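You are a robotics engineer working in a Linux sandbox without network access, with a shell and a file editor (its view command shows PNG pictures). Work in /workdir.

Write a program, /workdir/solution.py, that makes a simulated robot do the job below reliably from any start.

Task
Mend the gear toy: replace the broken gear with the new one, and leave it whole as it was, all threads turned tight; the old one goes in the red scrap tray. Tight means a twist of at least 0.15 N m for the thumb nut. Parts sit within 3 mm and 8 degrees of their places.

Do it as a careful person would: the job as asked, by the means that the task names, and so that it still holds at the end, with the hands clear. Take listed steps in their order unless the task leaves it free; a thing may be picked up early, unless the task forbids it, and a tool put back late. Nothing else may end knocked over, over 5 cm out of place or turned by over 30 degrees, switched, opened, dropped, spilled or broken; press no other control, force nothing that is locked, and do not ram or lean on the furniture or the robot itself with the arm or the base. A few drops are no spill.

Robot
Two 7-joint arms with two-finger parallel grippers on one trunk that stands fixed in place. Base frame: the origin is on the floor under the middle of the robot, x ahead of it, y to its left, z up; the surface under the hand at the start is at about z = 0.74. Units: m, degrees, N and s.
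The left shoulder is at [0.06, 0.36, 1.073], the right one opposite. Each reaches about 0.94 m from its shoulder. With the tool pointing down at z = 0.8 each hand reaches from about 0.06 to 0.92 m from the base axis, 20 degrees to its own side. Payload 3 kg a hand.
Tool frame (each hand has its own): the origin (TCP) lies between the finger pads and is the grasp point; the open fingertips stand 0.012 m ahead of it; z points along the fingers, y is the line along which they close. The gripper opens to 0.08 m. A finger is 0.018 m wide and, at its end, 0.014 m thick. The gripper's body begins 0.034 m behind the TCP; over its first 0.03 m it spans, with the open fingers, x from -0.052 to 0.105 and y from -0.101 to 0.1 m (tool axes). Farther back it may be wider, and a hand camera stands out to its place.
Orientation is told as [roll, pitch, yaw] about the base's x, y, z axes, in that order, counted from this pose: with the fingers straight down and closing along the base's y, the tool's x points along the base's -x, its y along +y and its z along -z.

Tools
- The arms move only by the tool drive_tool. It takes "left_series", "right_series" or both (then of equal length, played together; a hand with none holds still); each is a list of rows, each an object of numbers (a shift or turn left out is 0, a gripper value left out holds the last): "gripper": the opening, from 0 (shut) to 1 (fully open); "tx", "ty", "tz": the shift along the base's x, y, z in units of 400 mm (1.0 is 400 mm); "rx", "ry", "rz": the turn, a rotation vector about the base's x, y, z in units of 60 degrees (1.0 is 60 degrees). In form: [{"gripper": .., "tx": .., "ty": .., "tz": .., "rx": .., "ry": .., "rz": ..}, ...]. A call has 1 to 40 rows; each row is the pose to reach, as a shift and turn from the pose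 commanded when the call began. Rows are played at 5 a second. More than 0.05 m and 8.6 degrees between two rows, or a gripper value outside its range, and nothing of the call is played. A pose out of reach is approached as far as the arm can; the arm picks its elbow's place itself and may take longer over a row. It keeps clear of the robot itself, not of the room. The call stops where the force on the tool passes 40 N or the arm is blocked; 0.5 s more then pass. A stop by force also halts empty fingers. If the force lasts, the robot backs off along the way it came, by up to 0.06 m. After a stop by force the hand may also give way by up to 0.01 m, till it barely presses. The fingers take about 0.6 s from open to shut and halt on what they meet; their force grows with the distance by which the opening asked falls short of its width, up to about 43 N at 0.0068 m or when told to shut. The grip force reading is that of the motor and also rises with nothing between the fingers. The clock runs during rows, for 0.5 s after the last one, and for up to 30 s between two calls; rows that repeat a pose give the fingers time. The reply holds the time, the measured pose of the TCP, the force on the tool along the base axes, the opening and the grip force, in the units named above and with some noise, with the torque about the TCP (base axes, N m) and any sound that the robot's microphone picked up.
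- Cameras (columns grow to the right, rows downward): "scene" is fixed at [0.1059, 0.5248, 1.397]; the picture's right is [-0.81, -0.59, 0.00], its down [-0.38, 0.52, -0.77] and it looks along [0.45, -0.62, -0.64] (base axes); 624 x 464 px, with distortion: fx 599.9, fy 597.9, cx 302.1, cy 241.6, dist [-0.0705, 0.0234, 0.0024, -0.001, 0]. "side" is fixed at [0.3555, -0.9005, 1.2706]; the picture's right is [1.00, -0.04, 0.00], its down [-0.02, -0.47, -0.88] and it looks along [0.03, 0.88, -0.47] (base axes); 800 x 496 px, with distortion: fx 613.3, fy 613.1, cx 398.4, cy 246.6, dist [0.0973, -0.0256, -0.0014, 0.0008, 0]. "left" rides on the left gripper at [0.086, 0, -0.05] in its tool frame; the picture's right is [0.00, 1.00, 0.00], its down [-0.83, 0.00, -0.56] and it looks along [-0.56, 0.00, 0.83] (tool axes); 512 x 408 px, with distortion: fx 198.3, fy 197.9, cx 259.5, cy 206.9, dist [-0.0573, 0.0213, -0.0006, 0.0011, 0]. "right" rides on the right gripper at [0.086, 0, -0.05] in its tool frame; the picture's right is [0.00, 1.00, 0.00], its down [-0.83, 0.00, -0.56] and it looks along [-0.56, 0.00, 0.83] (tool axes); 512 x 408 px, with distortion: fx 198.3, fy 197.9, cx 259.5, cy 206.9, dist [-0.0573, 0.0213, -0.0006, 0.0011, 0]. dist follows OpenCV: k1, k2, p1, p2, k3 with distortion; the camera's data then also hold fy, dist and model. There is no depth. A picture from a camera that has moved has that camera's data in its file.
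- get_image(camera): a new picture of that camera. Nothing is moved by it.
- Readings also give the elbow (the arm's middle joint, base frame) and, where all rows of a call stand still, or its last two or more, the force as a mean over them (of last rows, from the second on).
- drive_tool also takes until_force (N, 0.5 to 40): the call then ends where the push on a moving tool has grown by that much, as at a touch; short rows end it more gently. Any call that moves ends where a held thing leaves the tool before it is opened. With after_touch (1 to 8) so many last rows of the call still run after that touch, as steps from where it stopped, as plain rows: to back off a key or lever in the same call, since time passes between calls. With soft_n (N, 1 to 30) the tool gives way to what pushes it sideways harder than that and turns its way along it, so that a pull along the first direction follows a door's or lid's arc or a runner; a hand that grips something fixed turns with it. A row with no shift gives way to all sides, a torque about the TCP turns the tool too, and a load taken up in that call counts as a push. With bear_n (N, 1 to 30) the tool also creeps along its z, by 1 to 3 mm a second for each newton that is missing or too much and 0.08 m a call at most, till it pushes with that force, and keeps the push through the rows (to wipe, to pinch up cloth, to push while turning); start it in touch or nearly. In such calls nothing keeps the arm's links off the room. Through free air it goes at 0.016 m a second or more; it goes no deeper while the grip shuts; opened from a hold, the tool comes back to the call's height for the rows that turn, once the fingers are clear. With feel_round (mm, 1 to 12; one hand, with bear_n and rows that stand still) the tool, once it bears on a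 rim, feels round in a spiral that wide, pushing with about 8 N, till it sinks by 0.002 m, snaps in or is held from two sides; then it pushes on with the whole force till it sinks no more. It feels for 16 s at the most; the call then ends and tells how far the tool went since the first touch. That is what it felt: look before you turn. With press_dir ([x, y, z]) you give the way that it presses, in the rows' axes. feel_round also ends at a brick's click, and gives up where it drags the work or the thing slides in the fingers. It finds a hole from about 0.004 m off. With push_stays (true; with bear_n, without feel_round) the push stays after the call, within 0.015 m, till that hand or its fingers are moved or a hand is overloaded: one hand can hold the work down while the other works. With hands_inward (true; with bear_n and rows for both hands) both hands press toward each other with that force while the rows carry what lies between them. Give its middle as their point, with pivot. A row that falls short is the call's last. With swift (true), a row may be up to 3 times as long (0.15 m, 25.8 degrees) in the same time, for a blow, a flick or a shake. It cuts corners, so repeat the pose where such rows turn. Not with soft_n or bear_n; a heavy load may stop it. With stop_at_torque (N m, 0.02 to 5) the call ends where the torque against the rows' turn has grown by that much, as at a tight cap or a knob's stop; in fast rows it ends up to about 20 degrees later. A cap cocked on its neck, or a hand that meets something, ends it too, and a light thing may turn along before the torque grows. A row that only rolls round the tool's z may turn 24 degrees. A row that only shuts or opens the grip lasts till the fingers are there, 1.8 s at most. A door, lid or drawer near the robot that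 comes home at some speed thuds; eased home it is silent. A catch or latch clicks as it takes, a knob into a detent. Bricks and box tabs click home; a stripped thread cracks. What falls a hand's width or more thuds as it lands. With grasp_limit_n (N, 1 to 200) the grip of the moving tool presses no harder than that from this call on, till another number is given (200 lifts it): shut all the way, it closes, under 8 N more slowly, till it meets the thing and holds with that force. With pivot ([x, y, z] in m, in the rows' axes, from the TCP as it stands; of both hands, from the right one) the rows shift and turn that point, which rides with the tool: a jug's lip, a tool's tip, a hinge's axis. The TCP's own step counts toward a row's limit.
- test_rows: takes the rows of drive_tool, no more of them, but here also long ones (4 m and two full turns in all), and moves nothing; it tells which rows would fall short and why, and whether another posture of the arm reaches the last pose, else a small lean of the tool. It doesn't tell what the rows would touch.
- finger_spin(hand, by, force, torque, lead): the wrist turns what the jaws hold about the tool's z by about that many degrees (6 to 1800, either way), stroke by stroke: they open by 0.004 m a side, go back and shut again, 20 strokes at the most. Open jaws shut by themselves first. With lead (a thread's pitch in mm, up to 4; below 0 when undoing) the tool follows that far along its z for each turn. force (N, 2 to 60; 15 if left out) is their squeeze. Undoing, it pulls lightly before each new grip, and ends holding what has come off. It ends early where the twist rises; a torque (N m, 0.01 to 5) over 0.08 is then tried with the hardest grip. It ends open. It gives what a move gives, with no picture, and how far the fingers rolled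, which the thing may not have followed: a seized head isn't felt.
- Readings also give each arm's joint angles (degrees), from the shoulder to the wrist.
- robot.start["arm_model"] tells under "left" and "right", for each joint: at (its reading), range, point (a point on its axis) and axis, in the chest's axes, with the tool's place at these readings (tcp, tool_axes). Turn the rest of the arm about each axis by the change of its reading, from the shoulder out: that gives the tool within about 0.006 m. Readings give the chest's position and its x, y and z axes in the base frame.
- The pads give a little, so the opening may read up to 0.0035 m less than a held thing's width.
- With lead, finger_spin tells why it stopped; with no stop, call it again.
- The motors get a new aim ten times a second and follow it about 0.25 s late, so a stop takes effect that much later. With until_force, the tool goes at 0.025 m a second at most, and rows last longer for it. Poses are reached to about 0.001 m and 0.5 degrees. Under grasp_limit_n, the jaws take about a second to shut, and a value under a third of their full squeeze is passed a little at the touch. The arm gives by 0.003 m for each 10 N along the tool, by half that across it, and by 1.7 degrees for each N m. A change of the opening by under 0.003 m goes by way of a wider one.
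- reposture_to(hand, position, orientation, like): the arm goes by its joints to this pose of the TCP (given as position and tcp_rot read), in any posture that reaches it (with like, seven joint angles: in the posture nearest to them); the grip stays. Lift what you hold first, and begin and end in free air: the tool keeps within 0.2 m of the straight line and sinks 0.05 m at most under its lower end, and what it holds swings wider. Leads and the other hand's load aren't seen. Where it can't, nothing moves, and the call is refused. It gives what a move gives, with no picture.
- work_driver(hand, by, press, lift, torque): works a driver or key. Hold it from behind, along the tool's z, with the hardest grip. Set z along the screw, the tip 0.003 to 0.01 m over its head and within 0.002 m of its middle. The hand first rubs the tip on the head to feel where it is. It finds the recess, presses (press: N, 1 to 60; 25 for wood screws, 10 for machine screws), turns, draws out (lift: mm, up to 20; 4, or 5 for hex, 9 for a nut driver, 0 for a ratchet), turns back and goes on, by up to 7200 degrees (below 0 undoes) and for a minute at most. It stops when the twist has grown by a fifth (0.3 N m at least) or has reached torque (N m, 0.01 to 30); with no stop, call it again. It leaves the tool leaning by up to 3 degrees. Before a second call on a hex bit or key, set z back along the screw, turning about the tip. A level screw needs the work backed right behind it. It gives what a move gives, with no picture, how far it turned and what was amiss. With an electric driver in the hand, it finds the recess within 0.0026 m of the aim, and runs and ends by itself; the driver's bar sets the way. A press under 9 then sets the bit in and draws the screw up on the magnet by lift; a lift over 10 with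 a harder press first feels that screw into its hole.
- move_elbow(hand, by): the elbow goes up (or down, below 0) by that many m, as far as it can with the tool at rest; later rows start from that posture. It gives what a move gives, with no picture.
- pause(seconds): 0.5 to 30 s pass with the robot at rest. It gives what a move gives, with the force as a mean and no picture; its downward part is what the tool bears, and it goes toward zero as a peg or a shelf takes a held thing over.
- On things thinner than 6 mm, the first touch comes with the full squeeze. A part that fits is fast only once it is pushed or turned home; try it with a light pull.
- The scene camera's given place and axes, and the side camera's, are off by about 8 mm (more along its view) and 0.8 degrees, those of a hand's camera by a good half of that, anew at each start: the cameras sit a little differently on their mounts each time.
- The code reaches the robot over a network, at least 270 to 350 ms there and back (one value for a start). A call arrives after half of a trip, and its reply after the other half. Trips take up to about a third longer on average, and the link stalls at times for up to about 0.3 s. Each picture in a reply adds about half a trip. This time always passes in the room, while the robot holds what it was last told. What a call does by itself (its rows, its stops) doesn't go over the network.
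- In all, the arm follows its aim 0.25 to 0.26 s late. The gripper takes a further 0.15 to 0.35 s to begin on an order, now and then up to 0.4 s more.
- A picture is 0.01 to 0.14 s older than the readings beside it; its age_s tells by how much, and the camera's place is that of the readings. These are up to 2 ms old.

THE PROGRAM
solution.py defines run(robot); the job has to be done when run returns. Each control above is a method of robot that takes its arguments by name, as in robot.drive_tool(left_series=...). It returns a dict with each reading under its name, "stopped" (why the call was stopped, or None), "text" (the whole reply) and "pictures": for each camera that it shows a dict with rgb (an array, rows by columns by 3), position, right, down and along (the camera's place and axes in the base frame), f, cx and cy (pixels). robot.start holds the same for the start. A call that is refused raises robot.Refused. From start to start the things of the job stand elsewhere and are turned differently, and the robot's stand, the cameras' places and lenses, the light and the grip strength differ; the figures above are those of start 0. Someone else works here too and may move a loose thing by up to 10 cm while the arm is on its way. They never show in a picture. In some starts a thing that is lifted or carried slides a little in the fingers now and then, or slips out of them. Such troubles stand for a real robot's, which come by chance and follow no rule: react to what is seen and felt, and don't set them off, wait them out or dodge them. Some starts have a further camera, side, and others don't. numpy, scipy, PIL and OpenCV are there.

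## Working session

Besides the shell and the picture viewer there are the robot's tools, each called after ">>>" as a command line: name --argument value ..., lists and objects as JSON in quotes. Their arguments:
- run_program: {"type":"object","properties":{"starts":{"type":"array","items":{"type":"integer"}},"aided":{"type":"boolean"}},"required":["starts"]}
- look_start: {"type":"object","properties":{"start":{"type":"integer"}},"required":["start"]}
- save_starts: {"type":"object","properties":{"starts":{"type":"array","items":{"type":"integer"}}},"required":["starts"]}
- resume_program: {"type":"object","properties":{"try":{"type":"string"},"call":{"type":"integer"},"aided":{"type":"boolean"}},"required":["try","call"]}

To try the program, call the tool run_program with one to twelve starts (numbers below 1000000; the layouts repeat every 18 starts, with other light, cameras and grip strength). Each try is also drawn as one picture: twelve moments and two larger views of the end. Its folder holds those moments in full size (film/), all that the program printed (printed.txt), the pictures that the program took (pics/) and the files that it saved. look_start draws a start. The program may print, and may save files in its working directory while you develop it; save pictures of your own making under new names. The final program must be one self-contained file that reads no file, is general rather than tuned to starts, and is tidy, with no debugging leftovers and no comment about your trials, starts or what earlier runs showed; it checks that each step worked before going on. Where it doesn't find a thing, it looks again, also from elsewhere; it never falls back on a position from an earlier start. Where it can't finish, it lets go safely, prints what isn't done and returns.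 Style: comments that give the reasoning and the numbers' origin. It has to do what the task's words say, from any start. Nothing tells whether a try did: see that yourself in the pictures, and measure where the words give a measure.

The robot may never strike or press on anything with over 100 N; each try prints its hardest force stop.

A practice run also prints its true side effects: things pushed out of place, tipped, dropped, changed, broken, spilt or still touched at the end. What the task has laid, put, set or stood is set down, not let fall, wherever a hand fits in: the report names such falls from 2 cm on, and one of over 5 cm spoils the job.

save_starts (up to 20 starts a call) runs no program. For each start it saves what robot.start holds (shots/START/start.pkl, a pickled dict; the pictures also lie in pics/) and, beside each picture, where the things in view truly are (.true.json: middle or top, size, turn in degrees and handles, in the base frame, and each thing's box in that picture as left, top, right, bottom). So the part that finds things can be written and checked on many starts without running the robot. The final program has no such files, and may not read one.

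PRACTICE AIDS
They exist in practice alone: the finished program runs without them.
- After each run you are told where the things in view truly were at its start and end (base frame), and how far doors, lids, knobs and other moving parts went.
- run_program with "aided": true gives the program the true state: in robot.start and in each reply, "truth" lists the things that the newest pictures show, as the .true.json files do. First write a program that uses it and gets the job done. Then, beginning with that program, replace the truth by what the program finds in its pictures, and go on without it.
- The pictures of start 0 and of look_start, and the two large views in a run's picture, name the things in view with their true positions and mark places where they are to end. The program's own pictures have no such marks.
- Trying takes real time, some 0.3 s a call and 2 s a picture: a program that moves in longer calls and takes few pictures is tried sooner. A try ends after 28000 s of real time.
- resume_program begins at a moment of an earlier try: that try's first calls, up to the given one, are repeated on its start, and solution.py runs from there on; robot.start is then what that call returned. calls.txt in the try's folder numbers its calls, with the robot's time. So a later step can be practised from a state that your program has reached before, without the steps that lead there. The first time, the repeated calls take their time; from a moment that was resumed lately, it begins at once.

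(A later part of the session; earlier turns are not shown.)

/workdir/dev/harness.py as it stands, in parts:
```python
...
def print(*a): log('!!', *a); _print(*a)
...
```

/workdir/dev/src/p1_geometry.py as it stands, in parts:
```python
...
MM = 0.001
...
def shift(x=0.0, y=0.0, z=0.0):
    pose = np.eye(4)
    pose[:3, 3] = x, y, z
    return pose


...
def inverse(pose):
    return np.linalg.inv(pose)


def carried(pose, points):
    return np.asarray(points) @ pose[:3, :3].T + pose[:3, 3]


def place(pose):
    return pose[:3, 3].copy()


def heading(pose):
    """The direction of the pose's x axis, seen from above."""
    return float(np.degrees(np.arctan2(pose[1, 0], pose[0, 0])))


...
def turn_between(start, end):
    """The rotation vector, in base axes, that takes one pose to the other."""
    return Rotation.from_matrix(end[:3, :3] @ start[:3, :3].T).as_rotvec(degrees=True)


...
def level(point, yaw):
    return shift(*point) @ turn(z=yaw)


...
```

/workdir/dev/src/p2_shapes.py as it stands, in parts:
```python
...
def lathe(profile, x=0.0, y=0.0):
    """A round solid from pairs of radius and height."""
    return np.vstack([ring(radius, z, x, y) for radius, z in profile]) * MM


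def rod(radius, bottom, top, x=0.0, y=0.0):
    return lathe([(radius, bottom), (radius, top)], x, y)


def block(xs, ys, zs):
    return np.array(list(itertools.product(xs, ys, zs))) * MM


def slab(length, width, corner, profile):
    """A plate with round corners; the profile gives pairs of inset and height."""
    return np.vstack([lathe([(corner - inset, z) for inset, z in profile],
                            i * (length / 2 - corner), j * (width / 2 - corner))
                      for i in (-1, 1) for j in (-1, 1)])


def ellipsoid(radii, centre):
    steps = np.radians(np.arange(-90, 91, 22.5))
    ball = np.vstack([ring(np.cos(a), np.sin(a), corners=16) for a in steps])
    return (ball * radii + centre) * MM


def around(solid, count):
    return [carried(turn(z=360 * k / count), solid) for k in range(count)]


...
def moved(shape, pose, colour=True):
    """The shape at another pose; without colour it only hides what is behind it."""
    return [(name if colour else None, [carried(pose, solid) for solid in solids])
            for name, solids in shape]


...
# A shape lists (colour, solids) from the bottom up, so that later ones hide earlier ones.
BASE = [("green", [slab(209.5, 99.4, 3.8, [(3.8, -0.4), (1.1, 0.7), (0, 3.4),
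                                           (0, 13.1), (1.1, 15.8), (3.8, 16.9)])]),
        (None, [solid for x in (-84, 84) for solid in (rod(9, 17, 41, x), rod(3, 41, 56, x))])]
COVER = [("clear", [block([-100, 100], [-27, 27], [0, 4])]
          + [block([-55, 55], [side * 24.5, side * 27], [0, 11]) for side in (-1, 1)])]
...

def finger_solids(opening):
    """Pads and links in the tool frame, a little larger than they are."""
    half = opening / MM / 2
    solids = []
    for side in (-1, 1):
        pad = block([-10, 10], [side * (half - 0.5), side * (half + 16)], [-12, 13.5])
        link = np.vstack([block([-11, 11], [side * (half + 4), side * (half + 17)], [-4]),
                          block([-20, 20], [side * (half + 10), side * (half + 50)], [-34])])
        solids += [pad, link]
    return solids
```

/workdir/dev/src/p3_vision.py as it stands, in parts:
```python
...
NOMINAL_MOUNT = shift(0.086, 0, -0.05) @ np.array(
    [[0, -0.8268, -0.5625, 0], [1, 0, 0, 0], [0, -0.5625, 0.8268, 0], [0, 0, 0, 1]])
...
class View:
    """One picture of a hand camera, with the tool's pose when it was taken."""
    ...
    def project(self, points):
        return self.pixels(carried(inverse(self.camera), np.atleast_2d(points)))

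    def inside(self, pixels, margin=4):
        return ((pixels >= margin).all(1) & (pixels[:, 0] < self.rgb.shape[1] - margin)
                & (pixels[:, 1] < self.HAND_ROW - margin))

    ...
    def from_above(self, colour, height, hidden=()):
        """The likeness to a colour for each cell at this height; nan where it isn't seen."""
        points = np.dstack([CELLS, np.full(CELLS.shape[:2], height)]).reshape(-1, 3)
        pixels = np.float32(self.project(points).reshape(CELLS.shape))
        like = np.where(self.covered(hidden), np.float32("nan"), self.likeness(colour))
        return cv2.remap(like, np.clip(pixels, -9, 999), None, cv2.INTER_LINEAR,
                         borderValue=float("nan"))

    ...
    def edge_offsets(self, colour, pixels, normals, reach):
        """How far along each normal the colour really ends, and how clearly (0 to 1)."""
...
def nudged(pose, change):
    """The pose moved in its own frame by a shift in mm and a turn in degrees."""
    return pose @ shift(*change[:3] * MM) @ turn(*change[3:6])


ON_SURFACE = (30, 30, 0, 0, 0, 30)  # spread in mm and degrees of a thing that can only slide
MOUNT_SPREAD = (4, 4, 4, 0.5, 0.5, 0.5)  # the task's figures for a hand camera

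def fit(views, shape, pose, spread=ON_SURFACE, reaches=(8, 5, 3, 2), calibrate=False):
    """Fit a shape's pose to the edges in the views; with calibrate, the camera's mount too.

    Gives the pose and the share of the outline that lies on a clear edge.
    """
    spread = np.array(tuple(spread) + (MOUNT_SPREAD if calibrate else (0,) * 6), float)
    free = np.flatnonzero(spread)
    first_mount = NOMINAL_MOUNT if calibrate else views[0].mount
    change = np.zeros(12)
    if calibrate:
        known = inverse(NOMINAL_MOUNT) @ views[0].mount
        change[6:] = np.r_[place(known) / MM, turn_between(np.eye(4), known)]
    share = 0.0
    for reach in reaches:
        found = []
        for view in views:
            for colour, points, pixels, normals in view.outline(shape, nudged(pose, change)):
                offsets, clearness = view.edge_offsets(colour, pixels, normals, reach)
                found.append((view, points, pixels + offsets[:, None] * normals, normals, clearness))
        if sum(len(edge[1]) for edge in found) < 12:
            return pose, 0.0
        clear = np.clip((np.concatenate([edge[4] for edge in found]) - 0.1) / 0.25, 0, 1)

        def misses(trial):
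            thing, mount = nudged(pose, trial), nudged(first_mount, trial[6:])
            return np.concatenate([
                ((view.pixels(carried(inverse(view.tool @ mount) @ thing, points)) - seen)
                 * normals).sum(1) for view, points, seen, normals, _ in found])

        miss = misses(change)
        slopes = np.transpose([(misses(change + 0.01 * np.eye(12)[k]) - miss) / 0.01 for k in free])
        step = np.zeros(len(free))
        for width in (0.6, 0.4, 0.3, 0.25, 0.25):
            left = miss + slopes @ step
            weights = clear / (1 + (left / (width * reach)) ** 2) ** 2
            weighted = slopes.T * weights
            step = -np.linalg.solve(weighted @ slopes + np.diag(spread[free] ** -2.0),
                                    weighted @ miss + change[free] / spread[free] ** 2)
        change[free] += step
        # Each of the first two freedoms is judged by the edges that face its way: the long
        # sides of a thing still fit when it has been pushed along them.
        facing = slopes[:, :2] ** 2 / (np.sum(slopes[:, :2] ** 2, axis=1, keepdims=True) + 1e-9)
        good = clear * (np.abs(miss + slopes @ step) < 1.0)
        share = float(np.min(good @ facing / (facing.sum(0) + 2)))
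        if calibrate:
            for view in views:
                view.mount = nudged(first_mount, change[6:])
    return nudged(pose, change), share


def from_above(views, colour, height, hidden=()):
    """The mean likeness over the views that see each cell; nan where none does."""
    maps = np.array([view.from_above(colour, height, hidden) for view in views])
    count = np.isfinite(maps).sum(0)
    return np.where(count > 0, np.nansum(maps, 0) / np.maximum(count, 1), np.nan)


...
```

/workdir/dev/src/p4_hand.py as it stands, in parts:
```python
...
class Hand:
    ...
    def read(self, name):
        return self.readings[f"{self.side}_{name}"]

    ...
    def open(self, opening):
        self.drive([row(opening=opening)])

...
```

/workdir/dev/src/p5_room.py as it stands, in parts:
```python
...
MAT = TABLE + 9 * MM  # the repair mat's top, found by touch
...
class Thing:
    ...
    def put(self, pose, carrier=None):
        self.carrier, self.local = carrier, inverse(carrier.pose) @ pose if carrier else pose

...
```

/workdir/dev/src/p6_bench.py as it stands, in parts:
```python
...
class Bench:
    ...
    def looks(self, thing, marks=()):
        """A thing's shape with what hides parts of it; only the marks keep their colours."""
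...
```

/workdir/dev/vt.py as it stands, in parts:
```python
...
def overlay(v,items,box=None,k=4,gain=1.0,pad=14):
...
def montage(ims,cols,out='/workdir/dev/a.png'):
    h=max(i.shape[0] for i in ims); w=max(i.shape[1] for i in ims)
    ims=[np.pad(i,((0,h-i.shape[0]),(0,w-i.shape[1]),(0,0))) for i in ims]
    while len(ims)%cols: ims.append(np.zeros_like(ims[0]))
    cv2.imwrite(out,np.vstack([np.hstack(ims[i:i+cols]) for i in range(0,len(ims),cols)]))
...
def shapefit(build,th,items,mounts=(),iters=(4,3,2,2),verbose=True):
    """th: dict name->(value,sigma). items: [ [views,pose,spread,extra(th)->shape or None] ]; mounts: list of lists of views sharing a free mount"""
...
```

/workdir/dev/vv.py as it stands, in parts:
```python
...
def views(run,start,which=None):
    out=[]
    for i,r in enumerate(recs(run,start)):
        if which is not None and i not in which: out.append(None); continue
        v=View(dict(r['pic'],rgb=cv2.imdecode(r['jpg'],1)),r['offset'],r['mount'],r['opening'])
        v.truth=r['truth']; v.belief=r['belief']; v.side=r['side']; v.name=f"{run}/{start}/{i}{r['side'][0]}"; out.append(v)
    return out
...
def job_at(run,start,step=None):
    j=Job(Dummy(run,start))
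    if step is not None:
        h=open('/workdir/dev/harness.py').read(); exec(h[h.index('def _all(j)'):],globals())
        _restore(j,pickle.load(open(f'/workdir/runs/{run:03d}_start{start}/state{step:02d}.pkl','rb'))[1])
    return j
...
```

View /workdir/dev/a.png

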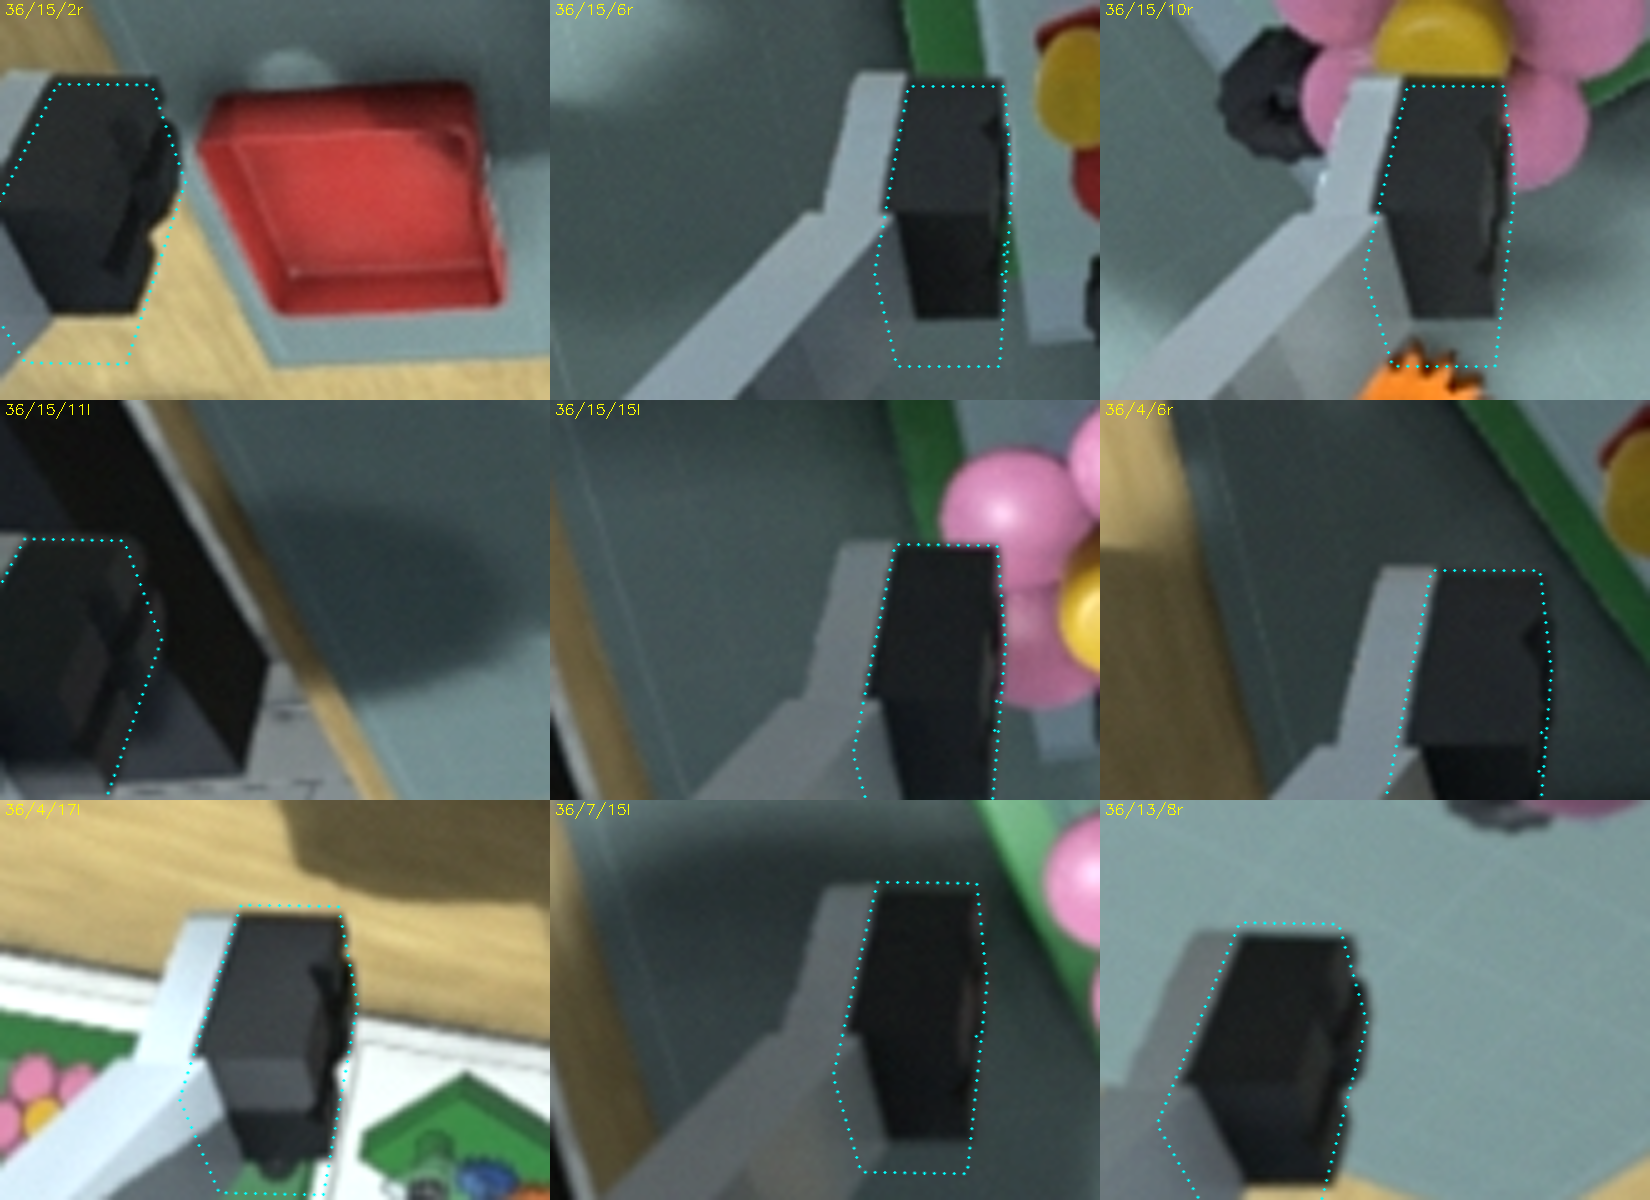

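```bash
cd /workdir; cat > dev/t2.py <<'EOF'
exec(open('/workdir/dev/vv.py').read())
import copy
H=pickle.load(open('dev/mounts36.pkl','rb'))
def padshape(P,opening):
    h=opening/MM/2
    return [('black',[q for s in (-1,1) for q in (block([-P['px0'],P['px1']],[s*(h+P['py0']),s*(h+P['py1'])],[P['pz0'],P['pz1']]),
            lathe([(P['pr']*0.85,P['pb']),(P['pr'],P['py0']+1)])[:,[0,2,1]]*[1,s,1]+np.array([0,s*h,P['pc']])*MM)])]
class PV(View):
    def outline(s,sh,T,spacing=2.0): return View.outline(s,sh,T,spacing,False)
th=dict(px0=(8,2),px1=(8,2),py0=(1.5,2),py1=(10,2),pz0=(-3.5,3),pz1=(11.5,2),pr=(7.5,2),pb=(-0.3,1),pc=(4,3))
items=[]; PVS=[]
for s in (15,4,7,13):
    V=views(36,s)
    for side in ('right','left'):
        for v in [v for v in V if v.side==side][1::2]:
            v.mount=H[s,side][0]; w=copy.copy(v); w.__class__=PV; w.tool=np.eye(4); PVS.append(w)
            items.append([[w],np.eye(4),(1,1,1,0,0,0),(lambda o:lambda P:padshape(P,o))(v.opening)])
S=shapefit(None,th,items,iters=(6,4,3,2,2),verbose=True)
ims=[]
for k in (0,2,4,5,7,12,18,27,33):
    c=PVS[k].project([[0,-PVS[k].opening/2-0.004,0.004]])[0].astype(int)
    ims.append(overlay(PVS[k],[S[k]],k=6,gain=1.4,box=(c[0]-35,c[1]-33,c[0]+35,c[1]+33)))
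montage(ims,5)
for k in range(0,40,5):
    out=[]
    for w,(sh,T) in zip(PVS[k:k+5],S[k:k+5]):
        p,q=fit([w],sh,T,(5,5,5,0,0,0),(4,3,2)); out.append(np.round(place(p)*1000,1).tolist()+[round(q,2)])
    print(PVS[k].name,*out)
EOF
time python3 dev/t2.py | grep -v "^   \["
```

```text
rms 0.239 inl 0.75 px0=10.80(0.09) px1=9.02(0.09) py0=0.85(0.03) py1=9.27(0.03) pz0=-3.62(0.08) pz1=10.12(0.09) pr=7.51(0.11) pb=-0.04(0.03) pc=5.99(0.11)
36/15/2r [1.2, -0.2, 0.4, 0.71] [0.6, -0.4, 0.7, 0.68] [0.7, -0.3, 0.7, 0.66] [0.8, -0.2, 0.8, 0.81] [1.2, -0.4, 0.4, 0.73]
36/15/11l [-0.3, -0.0, 0.2, 0.66] [-0.3, -0.1, 0.3, 0.57] [-0.1, -0.1, 0.3, 0.73] [-0.7, -0.1, 0.7, 0.79] [-0.4, -0.1, 0.7, 0.76]
36/4/2r [0.1, 0.4, -0.3, 0.71] [0.3, 0.4, 0.1, 0.75] [0.2, 0.4, -0.1, 0.74] [-0.1, 0.4, 0.1, 0.79] [-0.1, 0.4, 0.4, 0.79]
36/4/11l [0.1, 0.1, -0.9, 0.7] [-0.6, -0.0, -0.4, 0.51] [-0.4, -0.1, -0.4, 0.7] [-0.4, 0.1, -0.3, 0.73] [-0.3, -0.1, -0.4, 0.64]
36/7/2r [0.4, 0.3, 0.1, 0.72] [0.1, 0.3, 0.4, 0.7] [0.3, 0.4, 0.2, 0.65] [0.2, 0.4, 0.4, 0.86] [0.3, 0.4, 0.3, 0.74]
36/7/11l [-0.0, 0.1, -0.8, 0.53] [-0.6, 0.0, -0.2, 0.59] [-1.0, -0.0, -0.0, 0.7] [-0.3, -0.1, -0.2, 0.77] [-0.1, 0.0, -0.4, 0.71]
36/13/2r [-0.6, 0.4, -0.5, 0.66] [-1.0, 0.5, -0.2, 0.57] [-0.8, 0.5, -0.3, 0.58] [-1.0, 0.4, -0.2, 0.84] [-0.5, 0.5, -0.4, 0.81]
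36/13/11l [-0.0, 0.2, -0.2, 0.71] [-0.5, 0.3, 0.1, 0.52] [-0.4, 0.2, 0.2, 0.62] [-0.1, 0.2, 0.1, 0.77] [-0.4, 0.3, 0.3, 0.72]
real	0m14.090s
user	0m14.477s
sys	0m0.432s
```

View /workdir/dev/a.png

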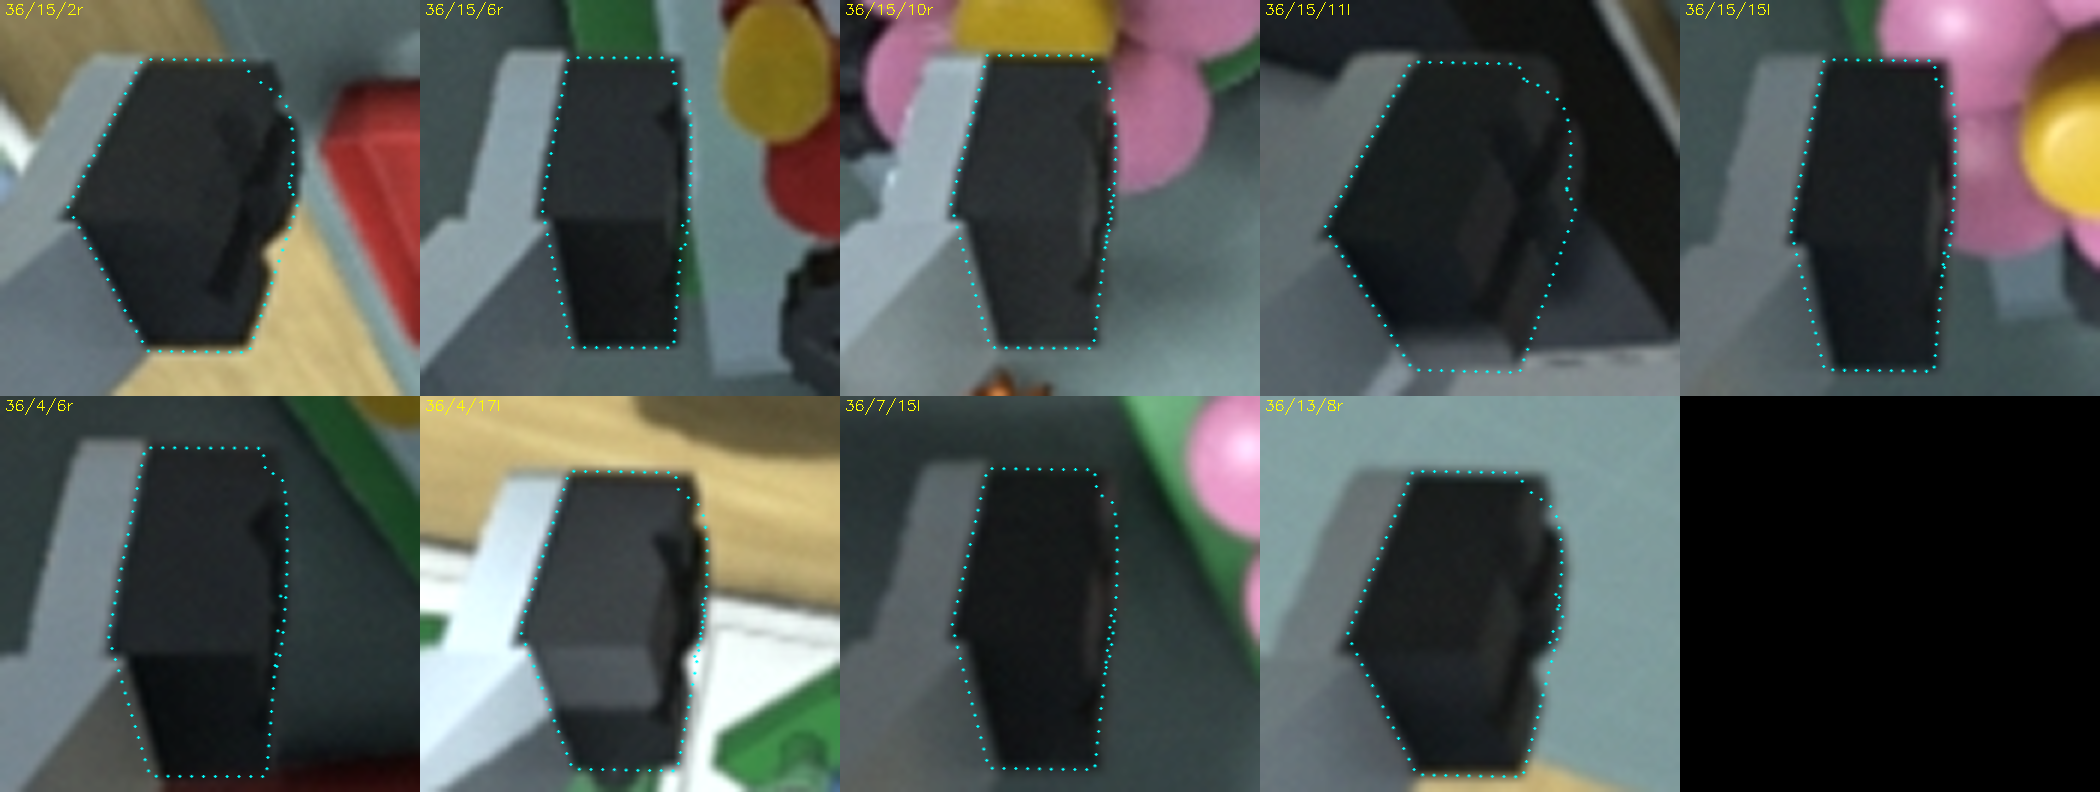

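```bash
cd /workdir; cat > dev/t2.py <<'EOF'
exec(open('/workdir/dev/vv.py').read())
import copy
H=pickle.load(open('dev/mounts36.pkl','rb'))
def padshape(P,opening):
    h=opening/MM/2
    return [('black',[q for s in (-1,1) for q in (block([-P['px0'],P['px1']],[s*(h+0.85),s*(h+P['py1'])],[P['pz0'],P['pz1']]),
            lathe([(6.4,0),(7.5,1.85)])[:,[0,2,1]]*[1,s,1]+np.array([0,s*h,6])*MM)])]
class PV(View):
    def outline(s,sh,T,spacing=2.0): return View.outline(s,sh,T,spacing,False)
def toy(P):
    h=P['bh']
    base=[("green",[slab(P['bl'],P['bw'],3.8,[(3.8,-0.4+P['b0']),(1.1,0.7+P['b0']),(0,3.4+P['b0']),(0,h-3.8),(1.1,h-1.1),(3.8,h)])]),BASE[1]]
    nut=[("black",[lathe([(P['nr0'],0),(P['nr'],2.5),(P['nr'],P['nh'])])])]
    crank=[("red",[rod(P['cr'],0,P['ch']),block([0,P['cl']],[-P['cw'],P['cw']],[20,P['ch']-0.7])]),("yellow",[lathe([(P['k0'],25),(P['kr'],P['kh']-7),(P['kr']-0.3,P['kh']-2.5),(P['kr']-2.5,P['kh'])],P['kx'])])]
    flower=[("pink",[rod(7,0,21)]+around(ellipsoid([P['fa'],P['fb'],P['fc']],[P['fx'],0,P['fz']]),5)),("yellow",[lathe([(P['yr']-0.2,P['y0']),(P['yr'],P['yh']-6),(P['yr']-0.3,P['yh']-2.2),(P['yr']-2.2,P['yh'])])])]
    return base+moved(COVER,shift(z=0.041),False)+moved(nut,shift(-.084,0,.045))+moved(nut,shift(.084,0,.045))+moved(crank,level((-.042,0,.048),15))+moved(flower,level((.042,0,.048),15))
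th=dict(px0=(10.8,1),px1=(9,1),py1=(9.27,1),pz0=(-3.6,1),pz1=(10.1,1),bl=(209.5,1),bw=(99.4,1),bh=(16.9,1),b0=(0,1),nr0=(10,1),nr=(12.5,1),nh=(13.8,1),
  cr=(10.7,1),ch=(26,1),cl=(31,1),cw=(6.6,1),k0=(5.5,1),kr=(7.6,1),kh=(44,1),kx=(25,1),fa=(12.9,1),fb=(13.7,1),fc=(4.1,1),fx=(21.9,1),fz=(20.9,1),yr=(10.5,1),y0=(22.6,1),yh=(37.6,1))
items=[]; mounts=[]
for s in (15,4,7,13):
    V=views(36,s)
    for side in ('right','left'):
        W=[v for v in V if v.side==side]; W=[W[k] for k in (1,3,4,6,8,9)]; group=list(W)
        for v in W: v.mount=H[s,side][0]
        T=H[s,side][1]; items.append([W,level((*place(T)[:2],MAT),heading(T)),(5,5,0.5,0,0,5)])
        for v in W[::2]:
            w=copy.copy(v); w.__class__=PV; w.tool=np.eye(4); group.append(w)
            items.append([[w],np.eye(4),(0,)*6,(lambda o:lambda P:padshape(P,o))(v.opening)])
        mounts.append(group)
S=shapefit(toy,th,items,mounts,iters=(4,3,2),verbose=True)
pickle.dump({(int(m[0].name.split('/')[1]),m[0].side):(m[0].mount,S[4*k][1]) for k,m in enumerate(mounts)},open('dev/mounts36b.pkl','wb'))
montage([overlay(items[4*k][0][i],[S[4*k]],k=640,gain=1.2) for k,i in ((0,0),(0,1),(1,3),(3,2),(4,4),(7,5))],3)
EOF
time python3 dev/t2.py | grep -v "^   \[0. 0. 0.\]"
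```

```text
rms 0.242 inl 0.85 px0=10.74(0.06) px1=8.36(0.08) py1=9.45(0.04) pz0=-4.19(0.05) pz1=9.94(0.07) bl=209.28(0.10) bw=99.16(0.05) bh=17.24(0.08) b0=-1.62(0.12) nr0=9.52(0.28) nr=12.67(0.02) nh=12.56(0.08) cr=10.66(0.03) ch=25.02(0.08) cl=31.39(0.08) cw=6.49(0.04) k0=6.04(0.05) kr=7.45(0.04) kh=43.41(0.09) kx=24.98(0.04) fa=13.23(0.08) fb=13.63(0.02) fc=4.74(0.08) fx=21.50(0.07) fz=20.40(0.05) yr=10.61(0.03) y0=22.56(0.09) yh=37.00(0.08)
   [380.25 -89.52 749.34] yaw -89.45 tilt 0.0
   [380.41 -89.46 749.54] yaw -89.34 tilt 0.0
   [454.58 -53.29 749.14] yaw -64.74 tilt 0.0
   [454.06 -53.88 749.85] yaw -65.01 tilt 0.0
   [393.83 -71.4  749.59] yaw -74.29 tilt 0.0
   [393.85 -71.26 749.87] yaw -74.42 tilt 0.0
   [ 435.8  -204.87  749.91] yaw -80.86 tilt 0.0
   [ 435.61 -205.35  749.67] yaw -80.97 tilt 0.0
  mount [-1.39  4.8  -3.05  0.12  0.6  -0.01]
  mount [-0.87  0.56  2.28  0.63  0.24 -0.45]
  mount [-1.1  -0.67  8.67 -0.    0.32  0.21]
  mount [-3.98  1.5   0.11 -0.14 -0.37  0.03]
  mount [ 0.27  2.06 -1.95 -0.39  0.37 -0.01]
  mount [ 1.48  3.41  1.1  -0.58  0.04 -0.27]
  mount [ 3.59  0.11  1.9  -0.09  0.09 -0.09]
  mount [ 3.28  1.23  0.23 -0.04 -0.67  0.09]
real	1m8.103s
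user	1m8.159s
sys	0m0.811s
```

View /workdir/dev/a.png

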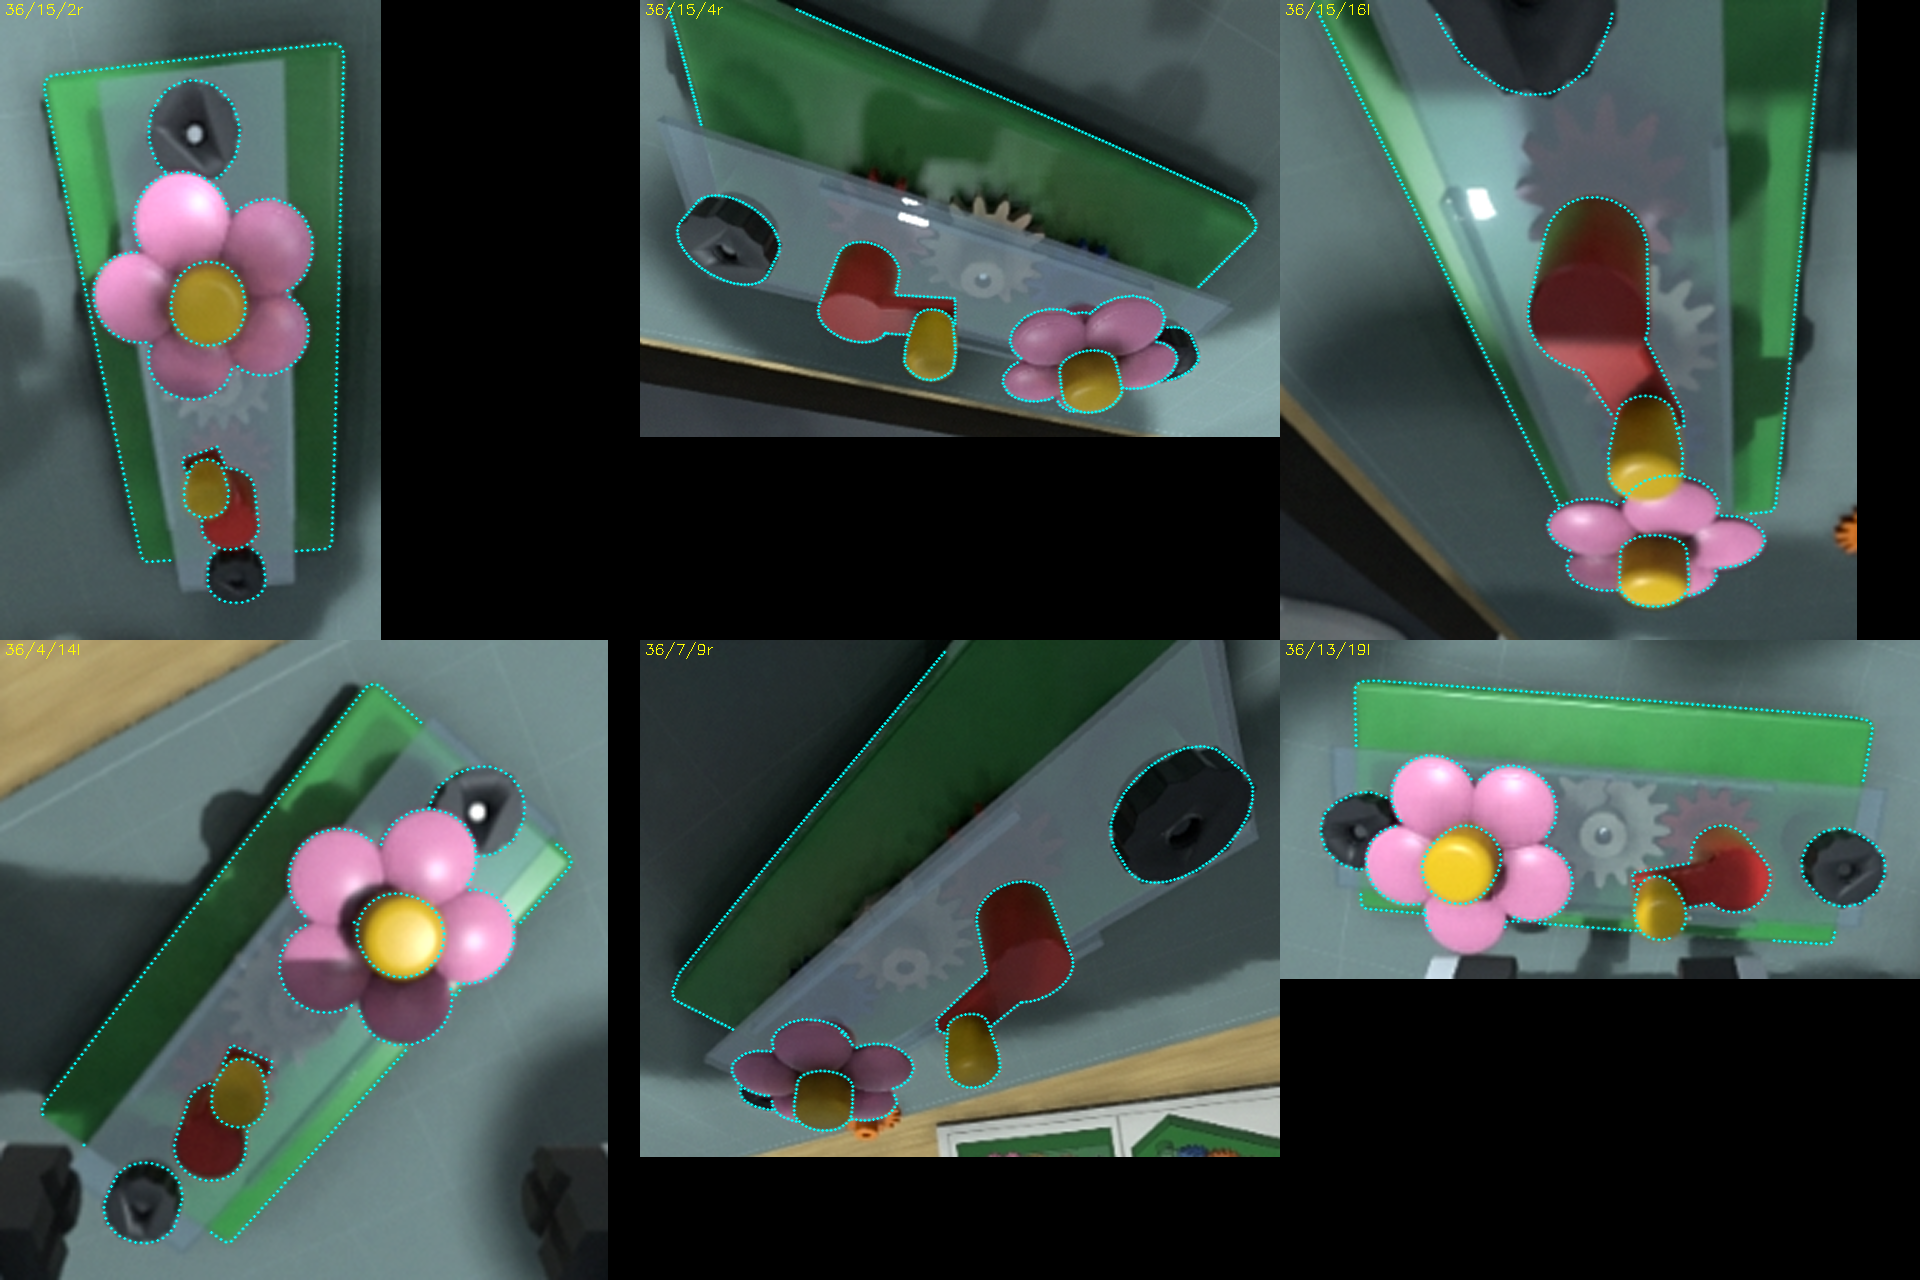

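```bash
cd /workdir; python3 - <<'EOF'
p='dev/src/p2_shapes.py'; s=open(p).read()
old=s[s.index('BASE = [("green"'):s.index('TRAY = ')]
new='''BASE = [("green", [slab(209.3, 99.2, 3.8, [(1.1, -0.3), (0, 2.4), (0, 14), (1.1, 16.7),
                                           (3.8, 17.8)])]),
        (None, [solid for x in (-84, 84) for solid in (rod(9, 17, 41, x), rod(3, 41, 56, x))])]
COVER = [("clear", [block([-100, 100], [-27, 27], [0, 4])]
          + [block([-55, 55], [side * 24.5, side * 27], [0, 11]) for side in (-1, 1)])]
NUT = [("black", [lathe([(9.5, 0.4), (12.65, 3), (12.65, 13.2)])])]
CRANK = [("red", [rod(10.7, 0.4, 25.6), block([0, 31.4], [-6.5, 6.5], [20.5, 25])]),
         ("yellow", [lathe([(6, 25.5), (7.45, 37), (7.15, 41.5), (5, 44)], 25)])]
FLOWER = [("pink", [rod(7, 0, 21)] + around(ellipsoid([13.2, 13.6, 4.7], [21.5, 0, 21]), 5)),
          ("yellow", [lathe([(10.4, 23.2), (10.6, 31.6), (10.3, 35.4), (8.4, 37.6)])])]
'''
s=s.replace(old,new)
s=s.replace('''def finger_solids(opening):''','''def pads(opening):
    """The black finger pads in the tool frame: a block each, with a round boss inside."""
    half = opening / MM / 2
    boss = lathe([(6.4, half), (7.5, half + 1.85)], y=6)[:, [0, 2, 1]]
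    pad = block([-10.7, 8.4], [half + 0.85, half + 9.45], [-4.2, 9.95])
    return [("black", [solid * [1, side, 1] for solid in (pad, boss) for side in (-1, 1)])]


def finger_solids(opening):''')
open(p,'w').write(s)
p='dev/src/p3_vision.py'; s=open(p).read()
old=s[s.index('def fit(views'):s.index('def from_above(views')]
new='''def fit(views, shape, pose, spread=ON_SURFACE, reaches=(8, 5, 3, 2), calibrate=False):
    """Fit a shape's pose to the edges in the views, looking for them within ever fewer pixels.

    With calibrate, the camera's mount is fitted too, and the finger pads then count as well.
    Gives the pose and the share of the outline that lies on a clear edge.
    """
    spread = np.array(tuple(spread) + (MOUNT_SPREAD if calibrate else (0,) * 6), float)
    free = np.flatnonzero(spread)
    change = np.zeros(12)
    if calibrate:
        known = inverse(NOMINAL_MOUNT) @ views[0].mount
        change[6:] = np.r_[place(known) / MM, turn_between(np.eye(4), known)]
    for reach in reaches:
        found = []
        for view in views:
            edges = [(False, *edge) for edge in view.outline(shape, nudged(pose, change))]
            if calibrate and reach <= 5:
                edges += [(True, *edge) for edge in
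                          view.outline(pads(view.opening), view.tool, behind_fingers=False)]
            for own, colour, points, pixels, normals in edges:
                offsets, clearness = view.edge_offsets(colour, pixels, normals, reach)
                found.append((view, own, points, pixels + offsets[:, None] * normals, normals,
                              clearness))
        if sum(len(edge[2]) for edge in found) < 12:
            return pose, 0.0
        clear = np.clip((np.concatenate([edge[-1] for edge in found]) - 0.1) / 0.25, 0, 1)

        def misses(trial):
            lengths = []
            for view, own, points, seen, normals, _ in found:
                mount = nudged(NOMINAL_MOUNT, trial[6:]) if calibrate else view.mount
                frame = inverse(view.tool @ mount) @ (view.tool if own else nudged(pose, trial))
                lengths.append(((view.pixels(carried(frame, points)) - seen) * normals).sum(1))
            return np.concatenate(lengths)

        miss = misses(change)
        slopes = np.transpose([(misses(change + 0.01 * np.eye(12)[k]) - miss) / 0.01 for k in free])
        step = np.zeros(len(free))
        for width in (0.6, 0.4, 0.3, 0.25, 0.25):
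            left = miss + slopes @ step
            weights = clear / (1 + (left / (width * reach)) ** 2) ** 2
            weighted = slopes.T * weights
            step = -np.linalg.solve(weighted @ slopes + np.diag(spread[free] ** -2.0),
                                    weighted @ miss + change[free] / spread[free] ** 2)
        change[free] += step
        if calibrate:
            for view in views:
                view.mount = nudged(NOMINAL_MOUNT, change[6:])
    # Each of the first two freedoms is judged by the edges that face its way: the long sides
    # of a thing still fit when it has been pushed along them.
    facing = slopes[:, :2] ** 2 / (np.sum(slopes[:, :2] ** 2, axis=1, keepdims=True) + 1e-9)
    good = clear * (np.abs(miss + slopes @ step) < 1.0)
    return nudged(pose, change), float(np.min(good @ facing / (facing.sum(0) + 2)))


'''
s=s.replace(old,new); open(p,'w').write(s)
EOF
cat > dev/t2.py <<'EOF'
exec(open('/workdir/dev/vv.py').read())
H=pickle.load(open('dev/mounts36b.pkl','rb')); rng=np.random.default_rng(0)
def err(M,R):
    out=[]
    for z in (0.02,0.1):
        c=carried(inverse(R),[0,0,z]); d=M[:3,:3]@c; o=place(M); p=o+d*(z-o[2])/d[2]; out+=list(p[:2]*1000)
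    return np.r_[out,turn_between(R,M)[2]]
sets={'1,2,7':(1,2,7),'1,2,7,0':(1,2,7,0),'3,1,9':(3,1,9),'3,1,9,0':(3,1,9,0),'1,7':(1,7),'2,7,0':(2,7,0),'3,7,0':(3,7,0),'4,6,7':(4,6,7),'all':range(10)}
E={k:[] for k in sets}
for s in (15,4,7,13):
    V=views(36,s); j=job_at(36,s)
    for side in ('right','left'):
        W=[v for v in V if v.side==side]; R,T=H[s,side]; T=level((*place(T)[:2],MAT),heading(T)); j.toy.put(T); sh=j.looks(j.toy,marks=(j.crank,j.flower,*j.nuts))
        for k,idx in sets.items():
            S=[W[i] for i in idx]; M0=nudged(R,rng.normal(size=6)*[4,4,6,.5,.5,.5])
            for v in S: v.mount=M0
            p,q=fit(S,sh,nudged(T,rng.normal(size=6)*[6,6,0,0,0,1]),reaches=(20,14,10,7,5,4,3,2,2),calibrate=True)
            E[k].append(np.r_[err(S[0].mount,R),q])
for k,e in E.items():
    e=np.array(e); print(k.ljust(9),'mean',np.round(e.mean(0),2),'max',np.round(np.abs(e).max(0),2),'minq',e[:,-1].min().round(2))
EOF
time python3 dev/t2.py
```

```text
1,2,7     mean [ 0.01 -0.06 -0.02  0.01 -0.2   0.8 ] max [0.33 0.25 0.26 0.1  0.67 0.85] minq 0.74
1,2,7,0   mean [ 0.03 -0.01  0.04 -0.03 -0.04  0.82] max [0.21 0.15 0.2  0.22 0.32 0.85] minq 0.78
3,1,9     mean [ 0.02  0.   -0.05  0.02 -0.05  0.87] max [0.6  0.11 0.42 0.09 0.34 0.94] minq 0.76
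3,1,9,0   mean [ 0.    0.01 -0.05 -0.01 -0.02  0.87] max [0.47 0.12 0.36 0.07 0.36 0.94] minq 0.79
1,7       mean [-0.   -0.01 -0.04  0.06 -0.07  0.83] max [0.42 0.12 0.32 0.16 0.4  0.91] minq 0.76
2,7,0     mean [ 0.03 -0.01  0.16 -0.07 -0.    0.8 ] max [0.29 0.14 0.53 0.35 0.34 0.85] minq 0.74
3,7,0     mean [-0.33  1.67 -0.3   1.62  0.09  0.8 ] max [ 2.17 13.17  2.05 13.02  0.54  0.91] minq 0.49
4,6,7     mean [0.1  0.04 0.14 0.01 0.15 0.84] max [0.42 0.1  0.41 0.13 0.33 0.9 ] minq 0.8
all       mean [ 0.05  0.    0.02 -0.02 -0.02  0.84] max [0.29 0.07 0.26 0.13 0.18 0.87] minq 0.79
real	1m18.302s
user	1m18.143s
sys	0m0.238s
```

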